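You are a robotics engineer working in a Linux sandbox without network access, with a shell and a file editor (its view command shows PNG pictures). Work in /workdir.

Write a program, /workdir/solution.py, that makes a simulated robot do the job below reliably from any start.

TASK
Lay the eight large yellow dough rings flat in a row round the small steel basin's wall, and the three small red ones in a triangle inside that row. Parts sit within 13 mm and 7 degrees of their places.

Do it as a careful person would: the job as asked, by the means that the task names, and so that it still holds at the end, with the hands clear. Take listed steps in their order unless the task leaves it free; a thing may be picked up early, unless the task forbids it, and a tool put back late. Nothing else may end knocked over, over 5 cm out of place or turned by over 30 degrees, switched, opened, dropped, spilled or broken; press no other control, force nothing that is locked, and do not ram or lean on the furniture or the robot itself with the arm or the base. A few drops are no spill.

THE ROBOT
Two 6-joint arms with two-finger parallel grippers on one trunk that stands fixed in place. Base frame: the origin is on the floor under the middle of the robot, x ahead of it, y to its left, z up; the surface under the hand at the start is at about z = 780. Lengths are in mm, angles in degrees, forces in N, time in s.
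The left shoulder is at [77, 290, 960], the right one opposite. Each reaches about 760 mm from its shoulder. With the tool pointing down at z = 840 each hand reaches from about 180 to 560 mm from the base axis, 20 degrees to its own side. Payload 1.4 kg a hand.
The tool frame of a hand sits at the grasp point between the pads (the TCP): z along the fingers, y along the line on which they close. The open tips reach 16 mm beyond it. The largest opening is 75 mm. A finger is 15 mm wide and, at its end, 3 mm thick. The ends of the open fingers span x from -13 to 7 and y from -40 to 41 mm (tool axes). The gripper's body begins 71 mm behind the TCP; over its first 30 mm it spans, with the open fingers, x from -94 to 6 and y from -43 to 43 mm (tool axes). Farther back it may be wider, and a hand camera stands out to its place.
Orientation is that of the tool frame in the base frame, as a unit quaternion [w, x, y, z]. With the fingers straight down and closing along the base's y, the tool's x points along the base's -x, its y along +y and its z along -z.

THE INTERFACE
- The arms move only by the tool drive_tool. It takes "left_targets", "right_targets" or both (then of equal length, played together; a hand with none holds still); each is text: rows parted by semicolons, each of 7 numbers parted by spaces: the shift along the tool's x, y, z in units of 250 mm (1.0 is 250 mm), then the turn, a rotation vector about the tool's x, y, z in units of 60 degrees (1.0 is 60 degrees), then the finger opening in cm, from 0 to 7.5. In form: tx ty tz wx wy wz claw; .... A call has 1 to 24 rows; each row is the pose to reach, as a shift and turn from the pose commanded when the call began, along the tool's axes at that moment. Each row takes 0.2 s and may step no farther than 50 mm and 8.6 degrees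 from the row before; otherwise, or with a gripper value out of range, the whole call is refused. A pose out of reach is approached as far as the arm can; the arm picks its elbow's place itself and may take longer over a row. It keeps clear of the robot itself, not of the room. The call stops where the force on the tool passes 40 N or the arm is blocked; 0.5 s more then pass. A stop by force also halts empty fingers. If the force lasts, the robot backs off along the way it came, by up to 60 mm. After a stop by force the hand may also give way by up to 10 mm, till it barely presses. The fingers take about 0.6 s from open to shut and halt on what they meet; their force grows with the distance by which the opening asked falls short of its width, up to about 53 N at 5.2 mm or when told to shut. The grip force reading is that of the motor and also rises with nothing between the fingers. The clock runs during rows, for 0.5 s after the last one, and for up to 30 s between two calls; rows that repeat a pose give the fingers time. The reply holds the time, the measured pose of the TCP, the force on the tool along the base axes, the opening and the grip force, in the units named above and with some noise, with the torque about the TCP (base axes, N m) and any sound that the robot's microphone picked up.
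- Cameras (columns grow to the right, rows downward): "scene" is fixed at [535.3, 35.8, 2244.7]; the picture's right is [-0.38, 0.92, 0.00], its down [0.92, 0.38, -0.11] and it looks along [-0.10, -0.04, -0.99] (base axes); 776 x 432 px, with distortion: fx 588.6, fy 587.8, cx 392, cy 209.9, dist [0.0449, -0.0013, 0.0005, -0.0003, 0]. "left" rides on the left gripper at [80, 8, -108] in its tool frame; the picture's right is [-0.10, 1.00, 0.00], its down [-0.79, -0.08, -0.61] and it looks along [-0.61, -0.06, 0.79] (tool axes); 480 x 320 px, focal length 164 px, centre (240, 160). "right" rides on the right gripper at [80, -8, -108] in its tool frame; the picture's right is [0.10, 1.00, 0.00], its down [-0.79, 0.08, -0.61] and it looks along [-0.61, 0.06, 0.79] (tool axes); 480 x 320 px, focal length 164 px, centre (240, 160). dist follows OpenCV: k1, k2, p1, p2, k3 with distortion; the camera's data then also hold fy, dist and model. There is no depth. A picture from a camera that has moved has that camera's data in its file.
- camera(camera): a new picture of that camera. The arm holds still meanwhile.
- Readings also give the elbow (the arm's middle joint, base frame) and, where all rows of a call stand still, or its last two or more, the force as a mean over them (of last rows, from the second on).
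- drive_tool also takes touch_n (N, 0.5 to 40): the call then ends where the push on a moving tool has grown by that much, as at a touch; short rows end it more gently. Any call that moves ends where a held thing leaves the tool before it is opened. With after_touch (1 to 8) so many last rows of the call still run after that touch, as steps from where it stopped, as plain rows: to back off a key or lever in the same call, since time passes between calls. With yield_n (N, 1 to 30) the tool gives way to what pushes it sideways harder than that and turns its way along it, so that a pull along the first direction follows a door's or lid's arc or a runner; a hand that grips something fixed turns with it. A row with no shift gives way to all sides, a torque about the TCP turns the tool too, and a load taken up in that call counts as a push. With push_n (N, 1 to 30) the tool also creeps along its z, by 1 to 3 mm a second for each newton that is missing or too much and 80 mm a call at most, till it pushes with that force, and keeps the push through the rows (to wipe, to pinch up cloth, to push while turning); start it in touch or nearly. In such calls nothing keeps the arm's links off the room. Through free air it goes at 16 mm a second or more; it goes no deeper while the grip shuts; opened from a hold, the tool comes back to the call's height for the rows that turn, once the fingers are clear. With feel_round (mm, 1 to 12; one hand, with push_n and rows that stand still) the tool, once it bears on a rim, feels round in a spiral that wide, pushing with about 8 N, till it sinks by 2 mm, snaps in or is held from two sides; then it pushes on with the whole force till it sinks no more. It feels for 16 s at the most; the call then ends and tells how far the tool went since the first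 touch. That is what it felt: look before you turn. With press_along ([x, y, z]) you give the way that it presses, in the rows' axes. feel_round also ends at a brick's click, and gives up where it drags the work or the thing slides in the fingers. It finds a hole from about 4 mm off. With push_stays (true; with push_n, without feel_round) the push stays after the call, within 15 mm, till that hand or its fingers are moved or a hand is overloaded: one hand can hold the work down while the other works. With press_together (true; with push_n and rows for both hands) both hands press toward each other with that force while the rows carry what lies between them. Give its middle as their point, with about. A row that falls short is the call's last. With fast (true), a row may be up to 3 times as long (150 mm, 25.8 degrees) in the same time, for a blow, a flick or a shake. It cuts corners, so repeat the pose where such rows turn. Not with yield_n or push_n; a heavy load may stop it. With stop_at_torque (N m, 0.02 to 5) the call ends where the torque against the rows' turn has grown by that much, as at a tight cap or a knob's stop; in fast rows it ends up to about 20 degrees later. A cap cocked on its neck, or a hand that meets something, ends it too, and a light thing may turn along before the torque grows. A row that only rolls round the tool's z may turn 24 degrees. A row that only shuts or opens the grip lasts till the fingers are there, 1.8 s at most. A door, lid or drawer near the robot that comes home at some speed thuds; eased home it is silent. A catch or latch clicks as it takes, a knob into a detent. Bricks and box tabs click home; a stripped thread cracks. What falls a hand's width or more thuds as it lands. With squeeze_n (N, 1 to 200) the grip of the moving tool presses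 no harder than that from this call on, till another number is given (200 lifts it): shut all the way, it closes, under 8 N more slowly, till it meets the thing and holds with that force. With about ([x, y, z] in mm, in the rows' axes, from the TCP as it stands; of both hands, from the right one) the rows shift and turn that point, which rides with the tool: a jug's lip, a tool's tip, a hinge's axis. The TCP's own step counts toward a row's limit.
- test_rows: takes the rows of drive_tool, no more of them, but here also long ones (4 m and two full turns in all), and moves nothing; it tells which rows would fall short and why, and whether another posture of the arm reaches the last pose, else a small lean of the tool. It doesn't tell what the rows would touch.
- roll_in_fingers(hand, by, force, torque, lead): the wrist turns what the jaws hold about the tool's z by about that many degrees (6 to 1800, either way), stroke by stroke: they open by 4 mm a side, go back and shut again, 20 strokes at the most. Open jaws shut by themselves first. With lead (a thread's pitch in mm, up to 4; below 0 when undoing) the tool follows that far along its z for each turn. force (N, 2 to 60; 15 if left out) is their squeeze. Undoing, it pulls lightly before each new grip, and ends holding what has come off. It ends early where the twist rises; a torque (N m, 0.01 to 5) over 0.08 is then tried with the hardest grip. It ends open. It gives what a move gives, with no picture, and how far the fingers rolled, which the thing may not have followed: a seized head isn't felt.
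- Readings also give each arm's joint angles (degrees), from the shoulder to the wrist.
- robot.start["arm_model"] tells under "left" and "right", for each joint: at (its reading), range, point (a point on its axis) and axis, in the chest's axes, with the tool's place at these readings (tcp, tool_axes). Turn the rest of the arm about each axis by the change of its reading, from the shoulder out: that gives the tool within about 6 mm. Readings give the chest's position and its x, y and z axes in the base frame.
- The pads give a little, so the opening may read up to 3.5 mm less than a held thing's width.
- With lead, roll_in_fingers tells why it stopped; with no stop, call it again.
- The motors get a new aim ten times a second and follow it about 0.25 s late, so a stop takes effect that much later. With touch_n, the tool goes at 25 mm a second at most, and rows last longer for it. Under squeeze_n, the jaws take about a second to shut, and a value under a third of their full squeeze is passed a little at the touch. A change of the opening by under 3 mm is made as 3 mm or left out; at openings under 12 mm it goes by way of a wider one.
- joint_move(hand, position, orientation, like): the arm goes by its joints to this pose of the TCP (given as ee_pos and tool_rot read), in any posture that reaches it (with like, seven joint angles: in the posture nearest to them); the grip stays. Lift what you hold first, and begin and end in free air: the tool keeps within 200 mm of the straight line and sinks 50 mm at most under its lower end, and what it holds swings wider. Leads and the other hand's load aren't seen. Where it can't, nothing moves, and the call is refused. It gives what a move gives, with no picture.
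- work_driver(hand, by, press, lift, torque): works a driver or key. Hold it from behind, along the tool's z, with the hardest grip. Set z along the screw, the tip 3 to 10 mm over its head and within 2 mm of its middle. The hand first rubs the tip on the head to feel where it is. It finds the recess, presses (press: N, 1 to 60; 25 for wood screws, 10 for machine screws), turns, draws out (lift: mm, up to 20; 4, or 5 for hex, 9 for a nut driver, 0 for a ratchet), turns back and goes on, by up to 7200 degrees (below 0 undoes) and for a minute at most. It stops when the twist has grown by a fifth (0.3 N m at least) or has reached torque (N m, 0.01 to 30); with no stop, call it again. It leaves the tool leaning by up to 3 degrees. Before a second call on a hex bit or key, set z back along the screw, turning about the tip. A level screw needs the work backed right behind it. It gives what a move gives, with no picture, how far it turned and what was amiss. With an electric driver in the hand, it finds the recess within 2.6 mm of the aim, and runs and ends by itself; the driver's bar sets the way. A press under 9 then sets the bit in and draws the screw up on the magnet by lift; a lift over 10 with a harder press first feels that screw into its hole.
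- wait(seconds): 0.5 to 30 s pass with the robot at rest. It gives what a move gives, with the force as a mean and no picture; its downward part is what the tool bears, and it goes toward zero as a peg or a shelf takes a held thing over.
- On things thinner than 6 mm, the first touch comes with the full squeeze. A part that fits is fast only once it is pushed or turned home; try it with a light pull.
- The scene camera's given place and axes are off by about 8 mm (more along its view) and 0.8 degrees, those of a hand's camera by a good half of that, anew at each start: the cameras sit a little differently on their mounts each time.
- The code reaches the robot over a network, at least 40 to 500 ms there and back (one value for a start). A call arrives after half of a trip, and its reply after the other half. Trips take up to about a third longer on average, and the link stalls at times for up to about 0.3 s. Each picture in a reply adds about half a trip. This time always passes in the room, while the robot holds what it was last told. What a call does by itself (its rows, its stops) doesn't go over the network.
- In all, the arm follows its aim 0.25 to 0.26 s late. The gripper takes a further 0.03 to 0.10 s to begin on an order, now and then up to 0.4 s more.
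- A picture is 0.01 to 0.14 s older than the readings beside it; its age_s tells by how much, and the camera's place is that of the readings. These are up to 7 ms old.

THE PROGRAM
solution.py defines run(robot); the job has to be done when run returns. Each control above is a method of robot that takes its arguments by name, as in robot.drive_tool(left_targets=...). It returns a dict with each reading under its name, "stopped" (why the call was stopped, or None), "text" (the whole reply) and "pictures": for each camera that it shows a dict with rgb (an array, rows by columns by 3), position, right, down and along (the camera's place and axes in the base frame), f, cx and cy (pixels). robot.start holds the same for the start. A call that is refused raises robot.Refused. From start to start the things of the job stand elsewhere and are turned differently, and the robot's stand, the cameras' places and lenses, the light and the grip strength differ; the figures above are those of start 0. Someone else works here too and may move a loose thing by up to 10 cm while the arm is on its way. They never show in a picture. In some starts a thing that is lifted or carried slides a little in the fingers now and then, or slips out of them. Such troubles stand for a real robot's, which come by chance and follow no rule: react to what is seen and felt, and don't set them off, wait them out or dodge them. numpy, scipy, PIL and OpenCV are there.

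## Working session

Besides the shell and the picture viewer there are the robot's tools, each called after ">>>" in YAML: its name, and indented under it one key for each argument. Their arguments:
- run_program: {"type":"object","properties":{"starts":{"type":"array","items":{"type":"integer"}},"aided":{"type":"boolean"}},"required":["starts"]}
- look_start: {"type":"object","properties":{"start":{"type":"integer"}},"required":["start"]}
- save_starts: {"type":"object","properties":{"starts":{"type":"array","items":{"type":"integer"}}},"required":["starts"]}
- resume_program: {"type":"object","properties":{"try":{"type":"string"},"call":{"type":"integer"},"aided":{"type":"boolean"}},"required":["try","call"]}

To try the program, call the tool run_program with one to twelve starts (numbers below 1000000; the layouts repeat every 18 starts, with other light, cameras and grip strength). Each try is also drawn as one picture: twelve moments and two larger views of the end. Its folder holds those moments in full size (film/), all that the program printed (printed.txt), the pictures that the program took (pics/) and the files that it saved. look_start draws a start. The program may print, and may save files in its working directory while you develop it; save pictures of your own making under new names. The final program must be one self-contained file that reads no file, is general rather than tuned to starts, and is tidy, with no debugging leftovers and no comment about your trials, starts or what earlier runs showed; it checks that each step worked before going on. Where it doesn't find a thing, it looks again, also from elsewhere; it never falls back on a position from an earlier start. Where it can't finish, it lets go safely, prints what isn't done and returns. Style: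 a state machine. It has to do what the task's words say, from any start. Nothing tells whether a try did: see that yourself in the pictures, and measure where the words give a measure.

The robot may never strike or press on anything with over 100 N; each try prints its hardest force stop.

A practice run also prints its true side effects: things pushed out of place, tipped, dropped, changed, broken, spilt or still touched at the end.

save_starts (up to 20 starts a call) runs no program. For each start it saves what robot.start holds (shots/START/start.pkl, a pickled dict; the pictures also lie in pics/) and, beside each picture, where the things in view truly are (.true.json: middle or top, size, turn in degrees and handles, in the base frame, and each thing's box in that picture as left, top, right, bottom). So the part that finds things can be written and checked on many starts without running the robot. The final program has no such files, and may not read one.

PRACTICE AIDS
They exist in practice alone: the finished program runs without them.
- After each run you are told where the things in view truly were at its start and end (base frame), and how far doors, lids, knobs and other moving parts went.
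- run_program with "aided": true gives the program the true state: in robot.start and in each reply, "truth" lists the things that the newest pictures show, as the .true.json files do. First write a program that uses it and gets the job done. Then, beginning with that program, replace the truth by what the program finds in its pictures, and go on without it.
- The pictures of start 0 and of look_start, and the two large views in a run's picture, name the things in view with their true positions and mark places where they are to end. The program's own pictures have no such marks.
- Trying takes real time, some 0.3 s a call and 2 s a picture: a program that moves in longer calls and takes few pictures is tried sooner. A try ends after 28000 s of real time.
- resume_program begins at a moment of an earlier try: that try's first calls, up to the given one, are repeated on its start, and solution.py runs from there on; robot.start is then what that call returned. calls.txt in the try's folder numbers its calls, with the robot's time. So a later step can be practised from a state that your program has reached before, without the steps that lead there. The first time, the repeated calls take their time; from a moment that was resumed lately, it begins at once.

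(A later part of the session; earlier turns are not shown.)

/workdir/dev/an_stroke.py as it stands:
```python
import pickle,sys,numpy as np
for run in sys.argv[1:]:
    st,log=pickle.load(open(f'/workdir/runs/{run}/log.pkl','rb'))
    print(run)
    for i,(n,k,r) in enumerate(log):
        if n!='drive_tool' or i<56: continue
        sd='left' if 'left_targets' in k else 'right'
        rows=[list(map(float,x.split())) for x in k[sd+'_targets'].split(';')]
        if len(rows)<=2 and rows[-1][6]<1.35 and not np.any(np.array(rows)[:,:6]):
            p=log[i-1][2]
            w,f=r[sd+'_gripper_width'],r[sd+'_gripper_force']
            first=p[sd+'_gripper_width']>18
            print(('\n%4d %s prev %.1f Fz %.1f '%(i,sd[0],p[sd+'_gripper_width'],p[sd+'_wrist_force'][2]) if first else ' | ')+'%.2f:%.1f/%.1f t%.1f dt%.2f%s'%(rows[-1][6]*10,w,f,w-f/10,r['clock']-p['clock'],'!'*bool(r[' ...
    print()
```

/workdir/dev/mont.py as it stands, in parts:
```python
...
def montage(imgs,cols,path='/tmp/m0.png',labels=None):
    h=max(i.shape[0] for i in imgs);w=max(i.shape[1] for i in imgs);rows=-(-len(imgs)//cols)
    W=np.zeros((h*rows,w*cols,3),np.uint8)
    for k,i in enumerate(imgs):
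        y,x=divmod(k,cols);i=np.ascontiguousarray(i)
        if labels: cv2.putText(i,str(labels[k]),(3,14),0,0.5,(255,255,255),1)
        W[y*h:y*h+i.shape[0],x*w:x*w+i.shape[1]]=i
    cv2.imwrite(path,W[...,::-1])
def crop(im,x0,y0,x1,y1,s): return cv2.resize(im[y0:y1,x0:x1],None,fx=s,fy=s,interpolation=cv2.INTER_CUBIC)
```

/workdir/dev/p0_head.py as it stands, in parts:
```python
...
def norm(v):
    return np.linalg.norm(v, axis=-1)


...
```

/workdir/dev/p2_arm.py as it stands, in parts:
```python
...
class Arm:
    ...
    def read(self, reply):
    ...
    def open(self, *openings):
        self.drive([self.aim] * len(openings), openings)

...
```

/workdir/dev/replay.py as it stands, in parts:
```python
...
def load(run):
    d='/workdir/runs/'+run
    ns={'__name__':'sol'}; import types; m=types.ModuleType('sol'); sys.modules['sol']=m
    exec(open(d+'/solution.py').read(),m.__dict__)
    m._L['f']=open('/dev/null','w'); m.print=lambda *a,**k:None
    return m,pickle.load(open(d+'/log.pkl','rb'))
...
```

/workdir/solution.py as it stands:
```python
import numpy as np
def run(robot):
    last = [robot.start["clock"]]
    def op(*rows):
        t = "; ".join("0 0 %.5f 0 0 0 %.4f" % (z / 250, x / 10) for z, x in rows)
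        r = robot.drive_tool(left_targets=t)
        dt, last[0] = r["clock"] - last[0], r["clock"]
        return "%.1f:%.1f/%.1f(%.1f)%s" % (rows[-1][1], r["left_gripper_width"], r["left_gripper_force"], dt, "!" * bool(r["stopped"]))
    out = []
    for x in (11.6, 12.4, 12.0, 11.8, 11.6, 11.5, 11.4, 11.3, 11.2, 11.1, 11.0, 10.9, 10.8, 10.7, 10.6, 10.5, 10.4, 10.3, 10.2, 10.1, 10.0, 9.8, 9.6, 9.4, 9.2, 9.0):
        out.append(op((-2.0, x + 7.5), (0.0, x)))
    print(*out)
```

```bash
cd /workdir/runs; for d in 006_start5 007_start5 008_start5 008_start13; do echo "=== $d"; cut -c1-330 $d/out.txt | head -60; done
```

```text
=== 006_start5
right 75 75.0 0.1
right 50 50.1 0.0
right 26 26.0 0.0
right 14 14.0 0.2
right 0 0.0 39.4
left 75 75.0 0.1
left 50 50.1 0.0
left 26 26.0 0.1
left 14 14.0 0.1
left 0 0.0 39.0
RING yellow [391. 114. 797.] 4
45 err [-1.6  1.6 -1.3] (array([393.2, 112.7, 796.1]), array([-0., -0.,  1.]), np.float64(0.88)) ([391.0, 114.0, 797.0], 0, [54.0, 54.0, 10.0]) [-1.2, 0.3, 1.9]
14 err [-1.2  0.   0.8] (array([392.9, 112.3, 797. ]), array([-0., -0.,  1.]), np.float64(0.81)) ([391.0, 114.0, 797.0], 0, [54.0, 54.0, 10.0]) [-0.2, -0.2, 1.5]
0 err [ 1.  -0.9  1.1] (array([392.7, 111.9, 797.2]), array([-0.,  0.,  1.]), np.float64(0.75)) ([391.0, 114.0, 797.0], 0, [54.0, 54.0, 10.0]) [-0.3, 0.9, 1.1]
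grip 59.4 10.7 2.7
grip 61.4 5.3 2.3
([398.0, 111.0, 798.0], 2, [54.0, 54.0, 10.0])
lift 6.0 ([399.0, 110.0, 849.0], 2, [54.0, 54.0, 10.0]) None
carried 100 6.0 ([454.0, 7.0, 856.0], 8, [54.0, 54.0, 10.0]) [455.   9. 788.]
low 6.0 ([452.0, 8.0, 795.0], 8, [54.0, 54.0, 10.0])
down 2 [-1.6  0.1  0.8] 6.0 ([453.0, 8.0, 792.0], 8, [54.0, 54.0, 10.0]) [-4.8, 3.2, 0.8]
down -3 [-1.   0.1  4.1] 6.1 ([453.0, 8.0, 791.0], 5, [54.0, 54.0, 10.0]) [-0.5, 1.0, 2.9]
released 18.1 ([454.0, 8.0, 789.0], 1, [54.0, 54.0, 10.0])
left ([454.0, 8.0, 789.0], 1, [54.0, 54.0, 10.0]) r 73.00684899377592 81.6
RING yellow [517. 127. 797.] 2
45 err [-0.5  1.6 -2.6] (array([519.9, 125.1, 794.5]), array([-0.,  0.,  1.]), np.float64(0.91)) ([517.0, 127.0, 797.0], 0, [54.0, 54.0, 10.0]) [-5.6, 1.7, -0.4]
14 err [-4.8 -0.  -9. ] (array([519.4, 122.9, 796.5]), array([-0.,  0.,  1.]), np.float64(0.74)) ([517.0, 127.0, 797.0], 0, [54.0, 54.0, 10.0]) [-0.2, -0.3, 1.2]
0 err [-0.8  1.8 -0.6] (array([519.6, 124.1, 795.8]), array([-0.,  0.,  1.]), np.float64(0.76)) ([517.0, 127.0, 797.0], 0, [54.0, 54.0, 10.0]) [-6.4, 2.8, 1.4]
grip 95.5 11.4 1.9
grip 96.9 11.3 1.1
([523.0, 124.0, 797.0], 1, [54.0, 54.0, 10.0])
lift 6.6 ([522.0, 122.0, 842.0], 2, [54.0, 54.0, 10.0]) None
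carried 75 6.8 ([383.0, -29.0, 845.0], 8, [54.0, 54.0, 10.0]) [387.5 -26.  788. ]
low 6.8 ([381.0, -19.0, 792.0], 8, [54.0, 54.0, 10.0])
down 2 [ 0.9 -2.7 -4. ] 6.8 ([397.0, -36.0, 801.0], 8, [54.0, 54.0, 10.0]) [-3.0, 1.8, -0.8]
down -3 [ 1.1  0.1 -3.4] 6.8 ([396.0, -34.0, 795.0], 8, [54.0, 54.0, 10.0]) [3.2, -4.1, -1.2]
released 17.8 ([397.0, -33.0, 789.0], 1, [54.0, 54.0, 10.0])
left ([397.0, -33.0, 789.0], 1, [54.0, 54.0, 10.0]) r 66.24198064671678 117.3
RING yellow [402. 215. 797.] 6
45 err [-2.8 -0.1 -9.3] (array([403.3, 211.1, 795.8]), array([-0., -0.,  1.]), np.float64(0.86)) ([402.0, 215.0, 797.0], 0, [54.0, 54.0, 10.0]) [0.2, 0.5, 1.2]
14 err [-0.7  0.7 -3.7] (array([403.6, 211.3, 795.9]), array([ 0., -0.,  1.]), np.float64(0.77)) ([402.0, 215.0, 797.0], 0, [54.0, 54.0, 10.0]) [-0.1, 0.2, 1.9]
0 err [-2.   0.7 -0.3] (array([402.9, 211.9, 796.3]), array([ 0., -0.,  1.]), np.float64(0.71)) ([402.0, 215.0, 797.0], 0, [54.0, 54.0, 10.0]) [-0.3, 0.4, 4.2]
grip 132.3 11.4 4.5
grip 134.2 6.0 24.1
([407.0, 210.0, 798.0], 3, [54.0, 54.0, 10.0])
lift 6.2 ([410.0, 209.0, 851.0], 3, [54.0, 54.0, 10.0]) None
carried 10 6.2 ([397.0, -33.0, 789.0], 1, [54.0, 54.0, 10.0]) [ 384. -106.  788.]
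low 6.2 ([397.0, -33.0, 789.0], 1, [54.0, 54.0, 10.0])
down 2 None 6.2 ([397.0, -33.0, 789.0], 1, [54.0, 54.0, 10.0]) [0.7, -0.3, -1.9]
down -3 None 6.2 ([397.0, -33.0, 789.0], 1, [54.0, 54.0, 10.0]) [0.7, -0.3, -1.9]
released 18.3 ([397.0, -33.0, 789.0], 1, [54.0, 54.0, 10.0])
left ([397.0, -33.0, 789.0], 1, [54.0, 54.0, 10.0]) r 66.24198064671678 144.8
RING red [ 421. -356.  797.] 4
45 err [-0.9 -1.3 -1. ] (array([ 427. , -362.2,  792. ]), array([ 0., -0.,  1.]), np.float64(0.93)) ([421.0, -356.0, 797.0], 0, [38.0, 38.0, 10.0]) [-0.3, 0.6, 0.4]
14 err [-0.2 -0.2 -0.9] (array([ 426.6, -361.6,  792. ]), array([-0.,  0.,  1.]), np.float64(0.77)) ([422.0, -357.0, 797.0], 0, [38.0, 38.0, 10.0]) [-0.6, 1.7, 2.2]
0 err [ 2.6 -1.  10.1] (array([ 425.7, -361.3,  791.3]), array([0., 0., 1.]), np.float64(0.75)) ([422.0, -357.0, 796.0], 1, [38.0, 38.0, 10.0]) [-0.1, 0.0, 8.9]
grip 164.4 0.0 0.7
grip 165.9 0.0 0.4
([422.0, -357.0, 796.0], 0, [38.0, 38.0, 10.0])
lift 0.0 ([422.0, -357.0, 797.0], 0, [38.0, 38.0, 10.0]) None
=== 007_start5
RING A [394. 383. 797.]
[-2.9 -0.1  1.7]
    grip 0 x1 {'squeeze_n': 3} dt 2.0 11.2 2.7
    wait dt 2.4 11.1 2.1
    wait dt 1.8 11.1 1.4
    lift dt 1.9 6.9 35.5
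([399.0, 383.0, 827.0], 1)
    down dt 2.6 6.4 5.4
    grip 26 x2 {} dt 1.4 26.3 0.1
([396.0, 382.0, 797.0], 0)
RING B [394. 299. 797.]
[-2.  -0.5  0.6]
    grip 0 x1 {'squeeze_n': 2} dt 2.0 11.7 1.6
    wait dt 1.9 11.6 1.8
    wait dt 1.8 11.6 2.0
    grip 11.1 x1 {} dt 2.9 11.4 1.3
    wait dt 1.8 11.4 0.9
    wait dt 1.8 11.4 0.6
    lift dt 1.9 11.4 1.2
([401.0, 297.0, 827.0], 0)
    down dt 2.1 11.4 0.5
    grip 26 x2 {} dt 1.4 26.4 0.0
([399.0, 298.0, 797.0], 0)
RING C [402. 215. 797.]
[1.  0.3 1. ]
    grip 0 x8 {'squeeze_n': 1} dt 7.2 17.6 0.6
    wait dt 2.4 13.7 1.0
    wait dt 1.9 13.7 0.9
    lift dt 1.8 7.5 24.5
([409.0, 213.0, 826.0], 1)
    down dt 2.3 6.5 5.3
    grip 26 x2 {} dt 1.4 25.5 0.1
([407.0, 213.0, 797.0], 0)
RING D [391. 114. 797.]
[-0.2  0.5  2.2]
    grip 0 x1 {'squeeze_n': 3} dt 2.2 49.9 7.7
    wait dt 2.3 48.8 2.1
    wait dt 1.9 48.8 1.9
    lift dt 2.3 44.5 4.4
([389.0, 112.0, 822.0], 4)
    down dt 2.1 44.5 4.3
    grip 70 x2 {} dt 1.5 69.5 0.1
([390.0, 111.0, 797.0], 0)
RING E [477. 389. 797.]
[-0.9 -0.5  0.9]
    grip 0 x1 {'squeeze_n': 1.5} dt 2.2 51.5 0.9
    wait dt 2.4 51.5 1.0
    wait dt 1.8 51.5 1.3
    lift dt 1.9 47.8 1.8
([476.0, 385.0, 822.0], 1)
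    down dt 2.2 47.8 1.7
    grip 70 x2 {} dt 1.4 69.8 0.1
([476.0, 385.0, 797.0], 0)
RING F [485. 302. 797.]
[3.1 0.9 7.3]
    grip 14 x1 {} dt 1.3 14.2 0.0
    grip 10.7 x1 {} dt 1.5 10.4 0.9
    wait dt 2.3 10.4 0.8
    wait dt 1.9 10.4 1.2
    lift dt 1.6 10.1 0.0
=== 008_start5
yellow 10.5 200 [-1.5 -0.6  1.4] ['1.2s 11.1/2.9', '1.7s 10.9/1.9', '2.8s 10.9/1.9', '2.8s 10.9/1.4', '2.2s 10.9/1.8'] ([401.0, 384.0, 826.0], 1) ([395.0, 383.0, 797.0], 0)
yellow 10 200 [ 0.4 -0.7  1.1] ['1.2s 10.9/5.5', '1.7s 10.4/3.3', '2.8s 10.4/2.9', '2.9s 10.4/3.3', '2.2s 10.4/3.6'] ([400.0, 305.0, 824.0], 1) ([394.0, 304.0, 797.0], 0)
yellow 9.5 200 [1.5 2.2 1.6] ['1.2s 10.1/7.2', '1.8s 9.6/4.1', '2.8s 9.6/4.2', '2.9s 9.5/4.0', '2.1s 9.8/4.5'] ([408.0, 220.0, 813.0], 2) ([403.0, 221.0, 797.0], 0)
yellow 9 200 [ 0.9  0.3 -0.6] ['1.3s 10.7/7.0', '1.9s 9.8/0.0', '2.8s 8.8/0.0', '2.9s 8.8/0.1', '2.2s 8.8/0.5'] ([394.0, 115.0, 797.0], 1) ([391.0, 115.0, 796.0], 1)
yellow 8.5 200 [1.7 3.6 0.6] ['1.2s 9.5/8.7', '1.9s 9.1/7.3', '2.9s 9.0/6.8', '2.8s 9.0/7.0', '2.2s 9.0/6.5'] ([484.0, 395.0, 829.0], 1) ([486.0, 394.0, 797.0], 0)
yellow 8 200 [ 0.9 -0.8  1.6] ['1.2s 9.6/18.7', '1.2s 8.1/2.1', '2.9s 8.1/2.2', '3.1s 8.1/2.3', '2.1s 7.9/1.6'] ([482.0, 312.0, 798.0], 2) ([482.0, 312.0, 797.0], 1)
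yellow 7.5 200 [-0.8 -1.2  0.2] ['1.3s 8.8/20.1', '1.5s 7.8/0.0', '2.8s 7.8/0.1', '2.9s 7.8/0.0', '2.1s 7.7/0.1'] ([487.0, 215.0, 797.0], 1) ([486.0, 211.0, 797.0], 1)
yellow 7 200 [-10.6  -0.5   1. ] ['1.3s 8.7/20.1', '2.0s 7.2/0.0', '2.9s 4.3/26.0', '3.5s 7.3/0.0', '2.1s 7.2/0.0'] ([508.0, 133.0, 797.0], 0) ([511.0, 129.0, 797.0], 0)
red 10.5 200 [ 1.2 -4.6  9.7] ['1.2s 10.1/0.7', '1.9s 10.1/0.1', '2.8s 10.1/0.1', '2.9s 10.1/0.1', '2.1s 10.1/0.2'] ([423.0, -356.0, 796.0], 0) ([424.0, -357.0, 796.0], 0)
red 10 200 [ 1.1  1.4 11.8] ['1.3s 10.1/0.7', '1.8s 9.9/0.0', '2.9s 9.9/0.1', '2.9s 9.9/0.1', '2.4s 9.9/0.1'] ([412.0, -462.0, 797.0], 0) ([412.0, -462.0, 797.0], 0)
red 9 200 [ 1.4 -9.5  4.7] ['1.2s 10.3/11.5', '1.7s 8.5/1.5', '2.9s 9.2/5.1', '2.2s 9.1/5.6', '3.5s 9.1/4.6'] ([335.0, -476.0, 813.0], 91) ([314.0, -467.0, 784.0], 178)
=== 008_start13
yellow 10 2 [1.1 1.  1.4] ['1.6s 10.0/35.4', '0.6s 10.0/2.9', '2.6s 10.4/5.0', '2.9s 10.2/3.4', '1.4s 10.4/5.4'] ([298.0, 462.0, 791.0], 6) ([297.0, 459.0, 785.0], 0)
yellow 9.5 2 [-13.   -6.6  -8.2] ['5.5s 16.2/3.2', '1.9s 12.4/0.6', '2.6s 8.0/0.0', '2.6s 8.0/0.1', '1.2s 8.0/0.2'] ([317.0, 361.0, 796.0], 33) ([309.0, 350.0, 793.0], 23)
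yellow 9 2 [ 7.1 -0.8  6.9] ['2.3s 9.6/0.1', '1.5s 9.6/0.0', '2.6s 9.6/0.1', '2.6s 9.6/0.1', '1.5s 9.6/0.1'] ([364.0, 289.0, 797.0], 0) ([364.0, 289.0, 797.0], 0)
yellow 8.5 2 [ 2.6 -1.2  2.4] ['2.1s 12.0/2.4', '1.6s 9.0/1.8', '2.6s 9.0/1.7', '2.6s 9.0/1.6', '1.7s 9.0/1.6'] ([368.0, 197.0, 833.0], 0) ([369.0, 196.0, 797.0], 1)
yellow 8 2 [-2.7 -2.4 -0.3] ['2.3s 8.4/0.1', '1.5s 8.4/0.1', '2.6s 8.4/0.0', '2.6s 8.4/0.0', '1.5s 8.4/0.0'] ([437.0, 489.0, 797.0], 0) ([437.0, 489.0, 797.0], 0)
yellow 9 4 [1.7 1.2 2.1] ['1.5s 10.4/5.9', '1.4s 10.0/3.4', '2.6s 10.0/3.3', '2.6s 10.0/3.8', '1.6s 10.0/3.7'] ([478.0, 378.0, 830.0], 1) ([480.0, 376.0, 797.0], 0)
yellow 9.5 4 [ 1.5 -1.4  1. ] ['1.6s 10.6/4.7', '1.7s 9.6/3.2', '2.6s 10.0/0.1', '2.6s 10.0/0.1', '1.5s 10.0/0.1'] ([478.0, 285.0, 797.0], 1) ([478.0, 284.0, 796.0], 1)
yellow 9 3 [ 2.6 -0.2  1.8] ['1.6s 10.8/3.6', '1.5s 10.4/1.8', '2.6s 10.4/2.0', '2.6s 9.6/0.2', '1.9s 9.6/0.0'] ([470.0, 214.0, 797.0], 0) ([470.0, 214.0, 797.0], 0)
red 10 2 [ 8.1 -0.7 12.7] ['2.0s 12.6/2.1', '1.3s 8.8/0.1', '2.6s 8.8/0.2', '2.6s 8.8/0.1', '1.5s 9.2/2.3'] ([418.0, -188.0, 793.0], 35) ([419.0, -187.0, 793.0], 31)
red 9.5 3 [-4.2 -2.3 16.6] ['2.3s 10.4/29.7', '1.4s 10.4/4.4', '2.6s 10.4/4.2', '2.6s 10.4/4.5', '1.6s 10.2/3.8'] ([401.0, -247.0, 820.0], 39) ([402.0, -248.0, 793.0], 33)
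red 9 2 [ 0.1 -1.   7.3] ['5.5s 14.2/3.0', '1.9s 9.4/0.1', '2.6s 9.4/0.1', '2.6s 9.4/0.1', '1.4s 9.2/0.1'] ([393.0, -308.0, 791.0], 25) ([393.0, -308.0, 791.0], 25)
```

```bash
cd /workdir/dev; python an_stroke.py 011_start5 011_start7 | cut -c1-260
```

```text
011_start5

  65 r prev 23.7 Fz 6.6 11.60:12.1/2.6 t11.8 dt1.30 | 11.14:11.7/3.4 t11.4 dt2.40
 101 l prev 24.4 Fz 6.6 11.60:11.8/2.5 t11.6 dt1.20 | 10.85:11.3/3.6 t10.9 dt1.60
 130 l prev 24.1 Fz 2.4 11.60:10.4/7.9 t9.6 dt1.50
 158 l prev 23.9 Fz 4.3 11.60:10.1/7.0 t9.4 dt1.50
 186 l prev 23.9 Fz 5.9 11.60:11.7/0.1 t11.7 dt1.90! | 10.99:11.1/1.0 t11.0 dt1.60 | 10.30:10.3/1.4 t10.2 dt1.90! | 9.46:9.5/3.7 t9.1 dt1.50
 228 r prev 24.4 Fz 6.0 11.60:12.0/2.9 t11.7 dt1.20
 318 l prev 24.3 Fz 9.3 11.60:11.4/0.8 t11.3 dt1.30 | 10.62:10.4/0.6 t10.3 dt1.40 | 9.64:9.5/3.9 t9.1 dt1.50
 398 r prev 23.4 Fz 10.0 11.60:11.4/0.3 t11.4 dt1.20 | 10.67:10.9/2.6 t10.6 dt2.70 | 9.94:10.1/3.4 t9.8 dt1.70
 437 l prev 23.9 Fz 10.5 11.60:11.8/0.0 t11.8 dt1.90! | 11.10:11.1/1.3 t11.0 dt1.80 | 10.27:10.3/2.4 t10.1 dt1.90! | 9.36:9.6/5.8 t9.0 dt1.60
011_start7

  67 r prev 24.0 Fz 6.4 11.60:12.0/0.3 t12.0 dt1.70 | 11.27:11.0/1.2 t10.9 dt1.30 | 10.18:10.6/1.8 t10.4 dt1.30 | 9.72:9.6/3.2 t9.3 dt2.00!
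 114 r prev 24.5 Fz 0.9 11.60:12.5/6.7 t11.8 dt0.90
 156 l prev 24.0 Fz 6.1 11.60:10.1/8.8 t9.2 dt1.10
 174 l prev 23.8 Fz 8.3 11.60:9.8/7.1 t9.1 dt1.50!
 192 l prev 23.8 Fz 6.8 11.60:12.7/0.1 t12.7 dt1.50! | 11.40:11.8/0.7 t11.7 dt2.00 | 11.03:11.3/3.5 t11.0 dt1.00
 222 l prev 24.0 Fz 1.7 11.60:10.1/8.1 t9.3 dt1.20
 239 l prev 23.8 Fz 1.5 11.60:10.1/10.4 t9.1 dt1.20
 256 l prev 23.8 Fz 2.3 11.60:10.1/6.2 t9.5 dt1.50!
 286 l prev 24.0 Fz 0.9 11.60:10.1/9.1 t9.2 dt1.20
 303 l prev 23.8 Fz 3.8 11.60:11.5/0.0 t11.5 dt1.70! | 10.80:10.8/1.1 t10.7 dt1.40 | 9.99:10.1/4.3 t9.7 dt1.20
 363 r prev 23.5 Fz 10.4 11.60:10.3/6.3 t9.7 dt1.50!
 397 r prev 24.0 Fz 7.6 11.60:10.8/7.3 t10.1 dt1.60!
 452 l prev 23.5 Fz 3.1 11.60:11.8/0.0 t11.8 dt1.70! | 11.10:10.8/0.9 t10.7 dt1.30 | 10.01:10.1/3.1 t9.8 dt1.00
```

```bash
cd /workdir/runs; sed -n 60,140p 007_start5/out.txt | cut -c1-200; sed -n '/^def run/,$p' 007_start5/solution.py; cat /workdir/shots/5/pics/000_scene.true.json | head -c 2500
```

```text
    lift dt 1.6 10.1 0.0
([489.0, 302.0, 797.0], 0)
    down dt 2.2 10.1 0.5
    grip 26 x2 {} dt 1.4 26.3 0.2
([491.0, 302.0, 797.0], 0)
RING G [489. 215. 797.]
[ 1.5 -0.2  2.8]
    grip 9 x1 {'squeeze_n': 2} dt 2.1 10.8 2.4
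    wait dt 2.3 10.5 1.2
    wait dt 1.9 10.5 1.4
    lift dt 1.8 10.5 1.6
([496.0, 214.0, 823.0], 1)
    down dt 2.2 10.5 1.6
    grip 26 x2 {} dt 1.4 25.5 0.0
([496.0, 215.0, 797.0], 0)
RING H [517. 127. 797.]
[-1.9  0.8  1.4]
    grip 22 x1 {} dt 1.3 21.8 0.0
    grip 25.1 x1 {} dt 1.5 22.4 0.1
    grip 28.2 x1 {} dt 6.4 22.8 0.0
    wait dt 2.3 22.8 0.0
    wait dt 1.9 22.8 0.0
    lift dt 1.8 22.8 0.1
([519.0, 130.0, 821.0], 7)
    down dt 2.2 22.9 0.0
    grip 4 x2 {} dt 1.6 4.2 0.0
([522.0, 129.0, 797.0], 0)
def run(robot):
    np.set_printoptions(precision=1,suppress=True,linewidth=160)
    log=[];L=Arm(robot,'left',log);Rr=Arm(robot,'right',log)
    f=open('out.txt','w')
    def P(*a): print(*a,file=f,flush=True)
    def pic(a,tag):
        r=a.call('camera',tag,camera=a.side);return View(r['pictures'][a.side]),r
    def near(r,c):
        T=[t for t in r['truth'] if 'dough ring' in t['name']]
        if not T: return None
        t=min(T,key=lambda t:norm(np.array(t['centre'])-c));return t['centre'],t['tilt']
    try:
        for a,sg in ((Rr,-1),(L,1)):
            p=np.array([300,sg*420.,1000]);a.move(p,a.ori(p,0,0))
        r=L.call('camera','scene',camera='scene');T=r['truth']
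        Y=[t for t in T if 'yellow dough ring' in t['name']]
        a=L
        def st(tag,t0): P('   ',tag,'dt %.1f'%(a.r['clock']-t0),a.width,a.force)
        def G(g,n=1,**k):
            t0=a.r['clock'];a.send([a.cmd]*n,g,**k);st('grip %s x%d %s'%(g,n,k),t0)
        def W(n=2):
            for _ in range(n):
                t0=a.r['clock'];a.call('wait',seconds=1);st('wait',t0)
        for t,mode in zip(Y,'ABCDEFGH'):
            kind='yellow';c=np.array(t['centre']);R=a.ori(c,12,0);ring=Ring(kind,c.copy());P('RING',mode,c)
            off=0 if mode in 'DEH' else 1;op=70 if mode in 'DE' else 4 if mode=='H' else 26
            def tcp(ring,h): return ring.centre+R[:,1]*ring.radius*off+UP*(h-5)-R@np.array([3,0,16.])
            for h in (60,35,14,0):
                e=a.move(tcp(ring,h),R,grip=op,hold=3,learn=h>0,squeeze_n=200)
                if h in(60,0): continue
                v,r=pic(a,'pick%d'%h);g=locate_ring(v,Ring(kind,ring.centre),12,(10,10,10))
                if g is not None: ring=g
            P(e);k={}
            if mode=='A': k=dict(squeeze_n=3);G(0,**k);pic(a,mode+'1');W()
            if mode=='B': G(0,squeeze_n=2);W();pic(a,mode+'1');G(a.width-0.5);W()
            if mode=='C': G(0,8,squeeze_n=1);pic(a,mode+'1');W()
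            if mode=='D': G(0,squeeze_n=3);pic(a,mode+'1');W()
            if mode=='E': G(0,squeeze_n=1.5);pic(a,mode+'1');W()
            if mode=='F': G(14);G(10.7);pic(a,mode+'1');W()
            if mode=='G': G(9,squeeze_n=2);pic(a,mode+'1');W()
            if mode=='H': G(22);G(25.1);pic(a,mode+'0');G(28.2);pic(a,mode+'1');W()
            t0=a.r['clock'];a.move(a.p+[0,0,30],R,**k);st('lift',t0);v,r=pic(a,mode+'lift');P(near(r,c+[0,0,30]))
            t0=a.r['clock'];a.move(a.p+[0,0,-28],R,learn=False,**k);st('down',t0)
            G(op,2);a.move(a.p+[0,0,50],R);v,r=pic(a,mode+'after');P(near(r,c))
    finally:
        pickle.dump((robot.start,log),open('log.pkl','wb'))
{"time_s": 0.0, "things": [{"name": "small steel basin", "centre": [455.0, -65.0, 799.0], "size": [243.0, 243.0, 38.0], "yaw": -87.0, "tilt": 0, "foot_top_z": [780.0, 817.0], "box": [311, 212, 413, 310]}, {"name": "large yellow dough ring", "centre": [394.0, 383.0, 797.0], "size": [54.0, 54.0, 10.0], "yaw": -168.0, "tilt": 0, "foot_top_z": [792.0, 802.0], "box": [536, 302, 559, 325]}, {"name": "large yellow dough ring", "centre": [394.0, 299.0, 797.0], "size": [54.0, 54.0, 10.0], "yaw": -133.0, "tilt": 0, "foot_top_z": [792.0, 802.0], "box": [502, 288, 525, 310]}, {"name": "large yellow dough ring", "centre": [402.0, 215.0, 797.0], "size": [54.0, 54.0, 10.0], "yaw": -160.0, "tilt": 0, "foot_top_z": [792.0, 802.0], "box": [467, 276, 491, 298]}, {"name": "large yellow dough ring", "centre": [391.0, 114.0, 797.0], "size": [54.0, 54.0, 10.0], "yaw": 30.0, "tilt": 0, "foot_top_z": [792.0, 802.0], "box": [430, 256, 452, 278]}, {"name": "large yellow dough ring", "centre": [477.0, 389.0, 797.0], "size": [54.0, 54.0, 10.0], "yaw": 94.0, "tilt": 0, "foot_top_z": [792.0, 802.0], "box": [527, 336, 551, 360]}, {"name":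 "large yellow dough ring", "centre": [485.0, 302.0, 797.0], "size": [54.0, 54.0, 10.0], "yaw": -162.0, "tilt": 0, "foot_top_z": [792.0, 802.0], "box": [490, 323, 514, 346]}, {"name": "large yellow dough ring", "centre": [489.0, 215.0, 797.0], "size": [54.0, 54.0, 10.0], "yaw": -10.0, "tilt": 0, "foot_top_z": [792.0, 802.0], "box": [454, 310, 477, 333]}, {"name": "large yellow dough ring", "centre": [517.0, 127.0, 797.0], "size": [54.0, 54.0, 10.0], "yaw": 8.0, "tilt": 0, "foot_top_z": [792.0, 802.0], "box": [415, 306, 438, 329]}, {"name": "small red dough ring", "centre": [421.0, -356.0, 797.0], "size": [38.0, 38.0, 10.0], "yaw": 94.0, "tilt": 0, "foot_top_z": [792.0, 802.0], "box": [254, 198, 270, 212]}, {"name": "small red dough ring", "centre": [410.0, -463.0, 797.0], "size": [38.0, 38.0, 10.0], "yaw": -58.0, "tilt": 0, "foot_top_z": [792.0, 802.0], "box": [218, 178, 234, 192]}, {"name": "small red dough ring", "centre": [352.0, -506.0, 797.0], "size": [38.0, 38.0, 10.0], "yaw": -42.0, "tilt": 0, "foot_top_z": [792.0, 802.0], "box": [215, 153, 230, 166]}, {"name": "narrow pastry board", "centre": [426.0, -409.0, 786.0], "size": [240.0, 90.0, 12.0], "yaw": -114.0, "tilt": 0, "foot_top_z": [780.0, 792.0], "box": [200, 158, 287, 244]}, {"name": "wide pastry board", "centre": [441.0, 257.0, 786.0], "size": [345.0, 165.0, 12.0], "yaw": -87.0, "tilt": 0, "
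```

```bash
cd /workdir/dev; cat mont.py; python - <<'E'
import pickle
st,log=pickle.load(open('/workdir/runs/007_start5/log.pkl','rb'))
for i,e in enumerate(log):
    if e[0]=='camera' or (len(e)>3): 
        print(i,[x if isinstance(x,str) else type(x).__name__ for x in e],end='; ') if e[0]=='camera' else None
E
```

```text
import sys,pickle,numpy as np,cv2
def montage(imgs,cols,path='/tmp/m0.png',labels=None):
    h=max(i.shape[0] for i in imgs);w=max(i.shape[1] for i in imgs);rows=-(-len(imgs)//cols)
    W=np.zeros((h*rows,w*cols,3),np.uint8)
    for k,i in enumerate(imgs):
        y,x=divmod(k,cols);i=np.ascontiguousarray(i)
        if labels: cv2.putText(i,str(labels[k]),(3,14),0,0.5,(255,255,255),1)
        W[y*h:y*h+i.shape[0],x*w:x*w+i.shape[1]]=i
    cv2.imwrite(path,W[...,::-1])
def crop(im,x0,y0,x1,y1,s): return cv2.resize(im[y0:y1,x0:x1],None,fx=s,fy=s,interpolation=cv2.INTER_CUBIC)
2 ['camera', 'scene', 'dict', 'dict']; 5 ['camera', 'pick35', 'dict', 'dict']; 7 ['camera', 'pick14', 'dict', 'dict']; 10 ['camera', 'A1', 'dict', 'dict']; 14 ['camera', 'Alift', 'dict', 'dict']; 18 ['camera', 'Aafter', 'dict', 'dict']; 21 ['camera', 'pick35', 'dict', 'dict']; 23 ['camera', 'pick14', 'dict', 'dict']; 28 ['camera', 'B1', 'dict', 'dict']; 33 ['camera', 'Blift', 'dict', 'dict']; 37 ['camera', 'Bafter', 'dict', 'dict']; 40 ['camera', 'pick35', 'dict', 'dict']; 42 ['camera', 'pick14', 'dict', 'dict']; 45 ['camera', 'C1', 'dict', 'dict']; 49 ['camera', 'Clift', 'dict', 'dict']; 53 ['camera', 'Cafter', 'dict', 'dict']; 56 ['camera', 'pick35', 'dict', 'dict']; 58 ['camera', 'pick14', 'dict', 'dict']; 61 ['camera', 'D1', 'dict', 'dict']; 65 ['camera', 'Dlift', 'dict', 'dict']; 69 ['camera', 'Dafter', 'dict', 'dict']; 72 ['camera', 'pick35', 'dict', 'dict']; 74 ['camera',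 'pick14', 'dict', 'dict']; 77 ['camera', 'E1', 'dict', 'dict']; 81 ['camera', 'Elift', 'dict', 'dict']; 85 ['camera', 'Eafter', 'dict', 'dict']; 88 ['camera', 'pick35', 'dict', 'dict']; 90 ['camera', 'pick14', 'dict', 'dict']; 94 ['camera', 'F1', 'dict', 'dict']; 98 ['camera', 'Flift', 'dict', 'dict']; 102 ['camera', 'Fafter', 'dict', 'dict']; 105 ['camera', 'pick35', 'dict', 'dict']; 107 ['camera', 'pick14', 'dict', 'dict']; 110 ['camera', 'G1', 'dict', 'dict']; 114 ['camera', 'Glift', 'dict', 'dict']; 118 ['camera', 'Gafter', 'dict', 'dict']; 121 ['camera', 'pick35', 'dict', 'dict']; 123 ['camera', 'pick14', 'dict', 'dict']; 127 ['camera', 'H0', 'dict', 'dict']; 129 ['camera', 'H1', 'dict', 'dict']; 133 ['camera', 'Hlift', 'dict', 'dict']; 137 ['camera', 'Hafter', 'dict', 'dict']; 
```

```bash
cd /workdir/dev; python - <<'E'
from mont import *
st,log=pickle.load(open('/workdir/runs/007_start5/log.pkl','rb'))
ids=[58,61,65,69,77,81,123,129,133]
ims=[crop(log[i][3]['pictures']['left']['rgb'],150,90,330,220,3) for i in ids]
montage(ims,3,labels=[log[i][1] for i in ids])
E
```

```text
(no output)
```

View /tmp/m0.png

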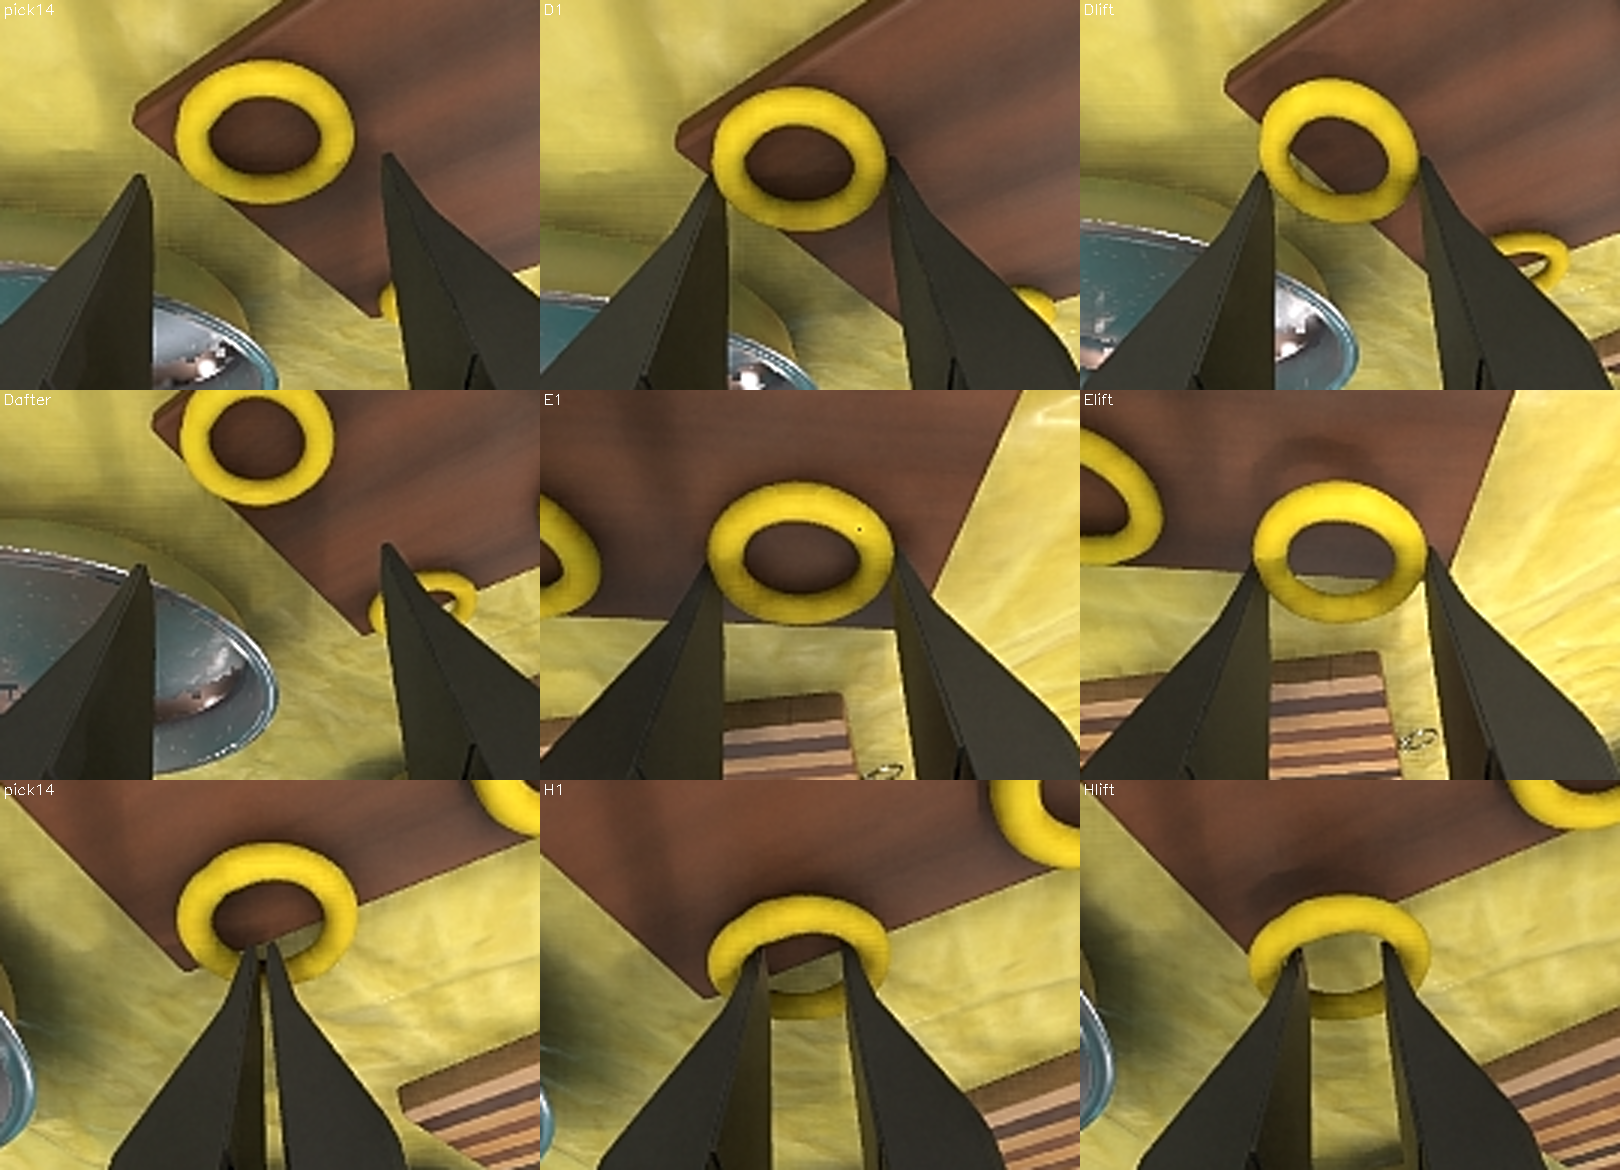

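```bash
cd /workdir/dev; grep -n -B3 -A25 "call=12[0-9]" ../runs/011_start5/dbg.txt | head -60; sed -n 125,133p ../runs/011_start5/calls.txt | cut -c1-200
```

```text
78-== SURVEY t=249 call=117
79-  table [465.7 -74.6] 11 placed 2 phase {'yellow': 0, 'red': 0} basin err [0.1 2.1] TRUE r75.7/a-43/z789.0/t0 r73.1/a2/z789.0/t0
80-   in basin r76.9/a-44 r73.8/a2
81:== DECIDE t=259 call=121
82-  transfer left yellow [405.5 375.8 797. ] tilt 0 -> [518.7 -21.6 789. ]  cost 0.2 side 1 wrist [  6.7  -0.8 -50.5] tries 0
83:== APPROACH t=259 call=121
84-  hover d [-1.  -1.1  1.4] tilt 1 dir -95 q 0.93 guess tilt 0 dir 0 true d [-0.6  0.8  0. ] tilt 0
85:== GRASP t=270 call=125
86-  low d [-0.2  0.7  0.2] tilt 1 dir -94 q 0.93 guess tilt 0 dir 0 true d [-0.6  0.8  0. ] tilt 0
87-  astride [0.3 0.3 0.6]
88-  down [-1.4 -0.2  0.8]
89-    stroke 11.60 -> 10.4 / 7.9
90-  pinch 11.6 10.4 7.9
91-  held [ -1.1 -21.6  14. ] [ 3.9 -4.6] -> d [-3.9  4.9  0.7] [  4.1 -10.1] q 0.76 sq 5.6 w 10.0 exp tilt 1 true d [-1.4  3.3 -0.9] tilt 1
92-== CARRY t=283 call=133
93-  held [ -1.1 -21.6  14. ] [ 3.9 -4.6] -> d [-4.   5.1  0.7] [ 3.8 -9.6] q 0.74 sq 5.3 w 10.0 exp tilt 1 true d [-0.2  0.8  0.8] tilt 3
94-  rim [ 0.2 -0.2  1.3]
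95-  near [-1.6  4.6 -0.5] q0.8 [-0.7  3.1 -0.5] q0.8
96-  target [-1.5  2.   0. ] gap 0.9
97-== LAY t=293 call=136
98-  held [ -1.1 -21.6  14. ] [ 3.9 -4.6] -> d [-3.6  4.4 -0.6] [  9. -19.] q 0.66 sq 5.4 w 10.0 exp tilt 2 true d [ 0.4 -0.9 -0.5] tilt 3
99-  rim [-1.8  1.  -0.9]
100-  near [-0.1  3.5  0.3] q0.8 [-1.   3.  -0.4] q0.7
101-  target [-1.5  2.   0. ] gap 0.9
102-  laid [-1.4  1.6 -1. ]
103-== INSPECT t=310 call=145
104-  inspect yellow n 1 d [-0.1  1.4 -0.2] tilt 1.6 q 0.79 gap -0.1 true d [-0.1  0.2  0. ] (tool [-0.2  0.1 -0. ]) tilt 0.0
105-== SURVEY t=310 call=146
106-  table [465.7 -74.6] 11 placed 3 phase {'yellow': 0, 'red': 0} basin err [0.2 2.1] TRUE r76.5/a48/z789.0/t0 r75.7/a-43/z789.0/t0 r73.1/a2/z789.0/t0
107-   in basin r76.8/a-44 r77.5/a47 r73.7/a2
108-== DECIDE t=321 call=150
109-  transfer left yellow [412.5 207.  797. ] tilt 0 -> [ 465.7 -149.6  789. ]  cost 1.2 side 1 wrist [  6.8  -1.  -58.9] tries 0
110-== APPROACH t=321 call=150
125 270.7 s camera
126 273.2 s drive_tool
127 273.5 s camera
128 275.8 s drive_tool
129 277.8 s drive_tool
130 279.8 s drive_tool
131 281.3 s drive_tool
132 283.3 s drive_tool
133 283.7 s camera
```

```bash
cd /workdir; cat > solution.py <<'E'
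import numpy as np
from scipy.spatial.transform import Rotation
def run(robot):
    last = [robot.start["clock"]]; S = {"r": robot.start}
    def op(*rows, **k):
        t = "; ".join("%.5f %.5f %.5f 0 0 0 %.4f" % (*(np.array(d) / 250), x / 10) for d, x in rows)
        r = S["r"] = robot.drive_tool(left_targets=t, **k)
        dt, last[0] = r["clock"] - last[0], r["clock"]
        return "%.1f:%.1f/%.1f(%.1f)%s" % (rows[-1][1], r["left_gripper_width"], r["left_gripper_force"], dt, "!" * bool(r["stopped"]))
    p0 = np.array(robot.start["left_ee_pos"]); R = Rotation.from_quat(np.roll(robot.start["left_tool_rot"], -1)).as_matrix()
    def goto(d, x, n=3):
        for _ in range(n):
            e = (p0 + R @ np.array(d) - np.array(S["r"]["left_ee_pos"])) @ R
            if np.linalg.norm(e) < 1.2: break
            op((e, x), (e, x), (e, x))
        return np.round((np.array(S["r"]["left_ee_pos"]) - p0) @ R - d, 1)
    Z = (0, 0, 0)
    print(goto((0, 0, -22), 24), op((Z, 68)), goto((0, -21.6, -22), 68, 4), goto((0, -21.6, 0), 68, 4))
    robot.camera(camera="left")
    out = []
    for x in (54, 53, 52, 51, 50, 50.3, 49.7, 49.4, 49, 48.7, 48.4, 48, 47.7, 47.4, 47, 48, 48, 48, 49, 49, 49):
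        op((Z, 62)); out.append(op((Z, x))); out.append("[" + op((Z, x)) + "]")
    print(*out)
    robot.camera(camera="left")
    print(op(((0, 0, -15), 49), ((0, 0, -30), 49), ((0, 0, -30), 49)))
    r = robot.camera(camera="left")
    print(op(((0, 0, 15), 49), ((0, 0, 30), 49), ((0, 0, 30), 49)), op((Z, 60)), op(((0, 0, -25), 60), ((0, 0, -50), 60)))
    r = robot.camera(camera="left")
E
```

```text
(no output)
```

>>> resume_program:
  try: "011_start5"
  call: 130
  aided: true

```text
start 5: the program ran to its end; ended at 383 s after 83 calls; force stops 0; side effects: none; picture: runs/015_start5/film.png
truly, at the start (base frame, mm): small steel basin middle [455.0, -65.0, 799.0], turned -87.0 degrees; large yellow dough ring middle [394.0, 383.0, 797.0], turned -168.0 degrees; large yellow dough ring middle [394.0, 299.0, 797.0], turned -133.0 degrees; large yellow dough ring middle [402.0, 215.0, 797.0], turned -160.0 degrees; large yellow dough ring middle [391.0, 114.0, 797.0], turned 30.0 degrees; large yellow dough ring middle [477.0, 389.0, 797.0], turned 94.0 degrees; large yellow dough ring middle [485.0, 302.0, 797.0], turned -162.0 degrees; large yellow dough ring middle [489.0, 215.0, 797.0], turned -10.0 degrees; large yellow dough ring middle [517.0, 127.0, 797.0], turned 8.0 degrees; small red dough ring middle [421.0, -356.0, 797.0], turned 94.0 degrees; small red dough ring middle [410.0, -463.0, 797.0], turned -58.0 degrees; small red dough ring middle [352.0, -506.0, 797.0], turned -42.0 degrees; narrow pastry board middle [426.0, -409.0, 786.0], turned -114.0 degrees; wide pastry board middle [441.0, 257.0, 786.0], turned -87.0 degrees
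truly, at the end (base frame, mm): small steel basin middle [455.0, -66.0, 799.0], turned -87.0 degrees; large yellow dough ring middle [395.0, 384.0, 797.0], turned -174.0 degrees; large yellow dough ring middle [510.0, -118.0, 789.0], turned -4.0 degrees; large yellow dough ring middle [402.0, 216.0, 797.0], turned -161.0 degrees; large yellow dough ring middle [528.0, -63.0, 789.0], turned 9.0 degrees; large yellow dough ring middle [478.0, 390.0, 797.0], turned 94.0 degrees; large yellow dough ring middle [485.0, 303.0, 797.0], turned -162.0 degrees; large yellow dough ring middle [489.0, 216.0, 797.0], turned -10.0 degrees; large yellow dough ring middle [517.0, 128.0, 797.0], turned 8.0 degrees; small red dough ring middle [421.0, -356.0, 797.0], turned 94.0 degrees; small red dough ring middle [410.0, -463.0, 797.0], turned -58.0 degrees; small red dough ring middle [352.0, -506.0, 797.0], turned -42.0 degrees; wide pastry board middle [441.0, 258.0, 786.0], turned -88.0 degrees; green water bottle middle [460.0, 642.0, 907.0], turned -90.0 degrees; hanging ring middle [672.0, 463.0, 785.0], turned to -0.4 degrees (shut -1.0, open 100.0); bottle cap middle [460.0, 642.0, 1028.0], turned -90.0 degrees
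truly, parts that move: hanging ring turns from -1 (shut) to 100 (open) degrees: -0.4 at the start, -0.4 to -0.4 on the way, -0.4 at the end
[ 0.3 -1.1  1.2] 68.0:67.6/0.1(1.4) [-0.1 -0.8  1. ] [ 2.  -2.5 -0.8]
54.0:53.6/0.1(1.2) [54.0:53.6/0.1(1.1)] 53.0:53.4/0.2(1.2) [53.0:53.4/0.0(1.1)] 52.0:53.0/0.0(1.4) [52.0:52.3/0.7(1.6)] 51.0:51.4/0.6(1.2) [51.0:51.2/1.0(1.1)] 50.0:50.3/1.4(1.2) [50.0:50.3/0.7(1.1)] 50.3:50.4/0.8(1.5)! [50.3:50.4/0.7(1.1)] 49.7:49.5/1.0(1.4)! [49.7:49.7/1.5(1.1)] 49.4:49.1/0.1(1.6)! [49.4:49.3/0.9(1.0)] 49.0:46.3/3.2(1.4)! [49.0:49.1/0.1(1.5)] 48.7:48.5/0.9(1.5)! [48.7:48.5/1.3(1.0)] 48.4:42.0/6.7(1.3)! [48.4:48.4/0.9(1.0)] 48.0:47.1/1.7(1.4)! [48.0:46.9/1.6(1.0)] 47.7:45.1/4.0(1.4)! [47.7:47.7/1.4(1.5)] 47.4:44.9/3.5(1.4)! [47.4:47.3/1.4(1.6)] 47.0:45.9/2.6(1.4)! [47.0:45.8/1.9(1.0)] 48.0:48.0/0.9(1.5)! [48.0:48.0/0.7(1.0)] 48.0:48.2/0.7(1.2) [48.0:48.2/0.9(1.0)] 48.0:45.2/3.7(1.4)! [48.0:47.8/0.7(1.6)] 49.0:49.1/1.5(1.3) [49.0:49.1/0.4(1.0)] 49.0:46.8/5.5(1.3)! [49.0:48.8/1.0(1.0)] 49.0:48.9/0.5(1.4)! [49.0:48.9/0.8(1.1)]
49.0:48.9/0.7(1.9)
49.0:48.9/1.1(2.0) 60.0:59.9/0.0(1.2) 60.0:59.9/0.2(1.4)
```

```bash
cd /workdir; python - <<'E'
s=open('solution.py').read()
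i=s.index('    robot.camera(camera="left")\n    out')
s=s[:i]+'''    def trial(name, steps, n=7):
        out = []
        for j in range(n):
            d = (j % 4) * 0.25
            op((Z, 62), squeeze_n=200)
            out.append(" ".join(op(*[(Z, x - d) for x in rows], **k) for rows, k in steps))
        print(name, " | ".join(out))
    trial("P2", [((57, 53.5, 50), {})])
    trial("P3", [((50,), dict(squeeze_n=1.5))])
    trial("P4", [((50,), dict(squeeze_n=3))])
    trial("P5", [((56.5,), {}), ((53.2,), {}), ((50,), {})])
    trial("P6", [((50, 50, 50, 50), {})])
    trial("P7", [((50,), dict(squeeze_n=6))])
    op((Z, 62), squeeze_n=200)
'''
open('solution.py','w').write(s)
E
```

```text
(no output)
```

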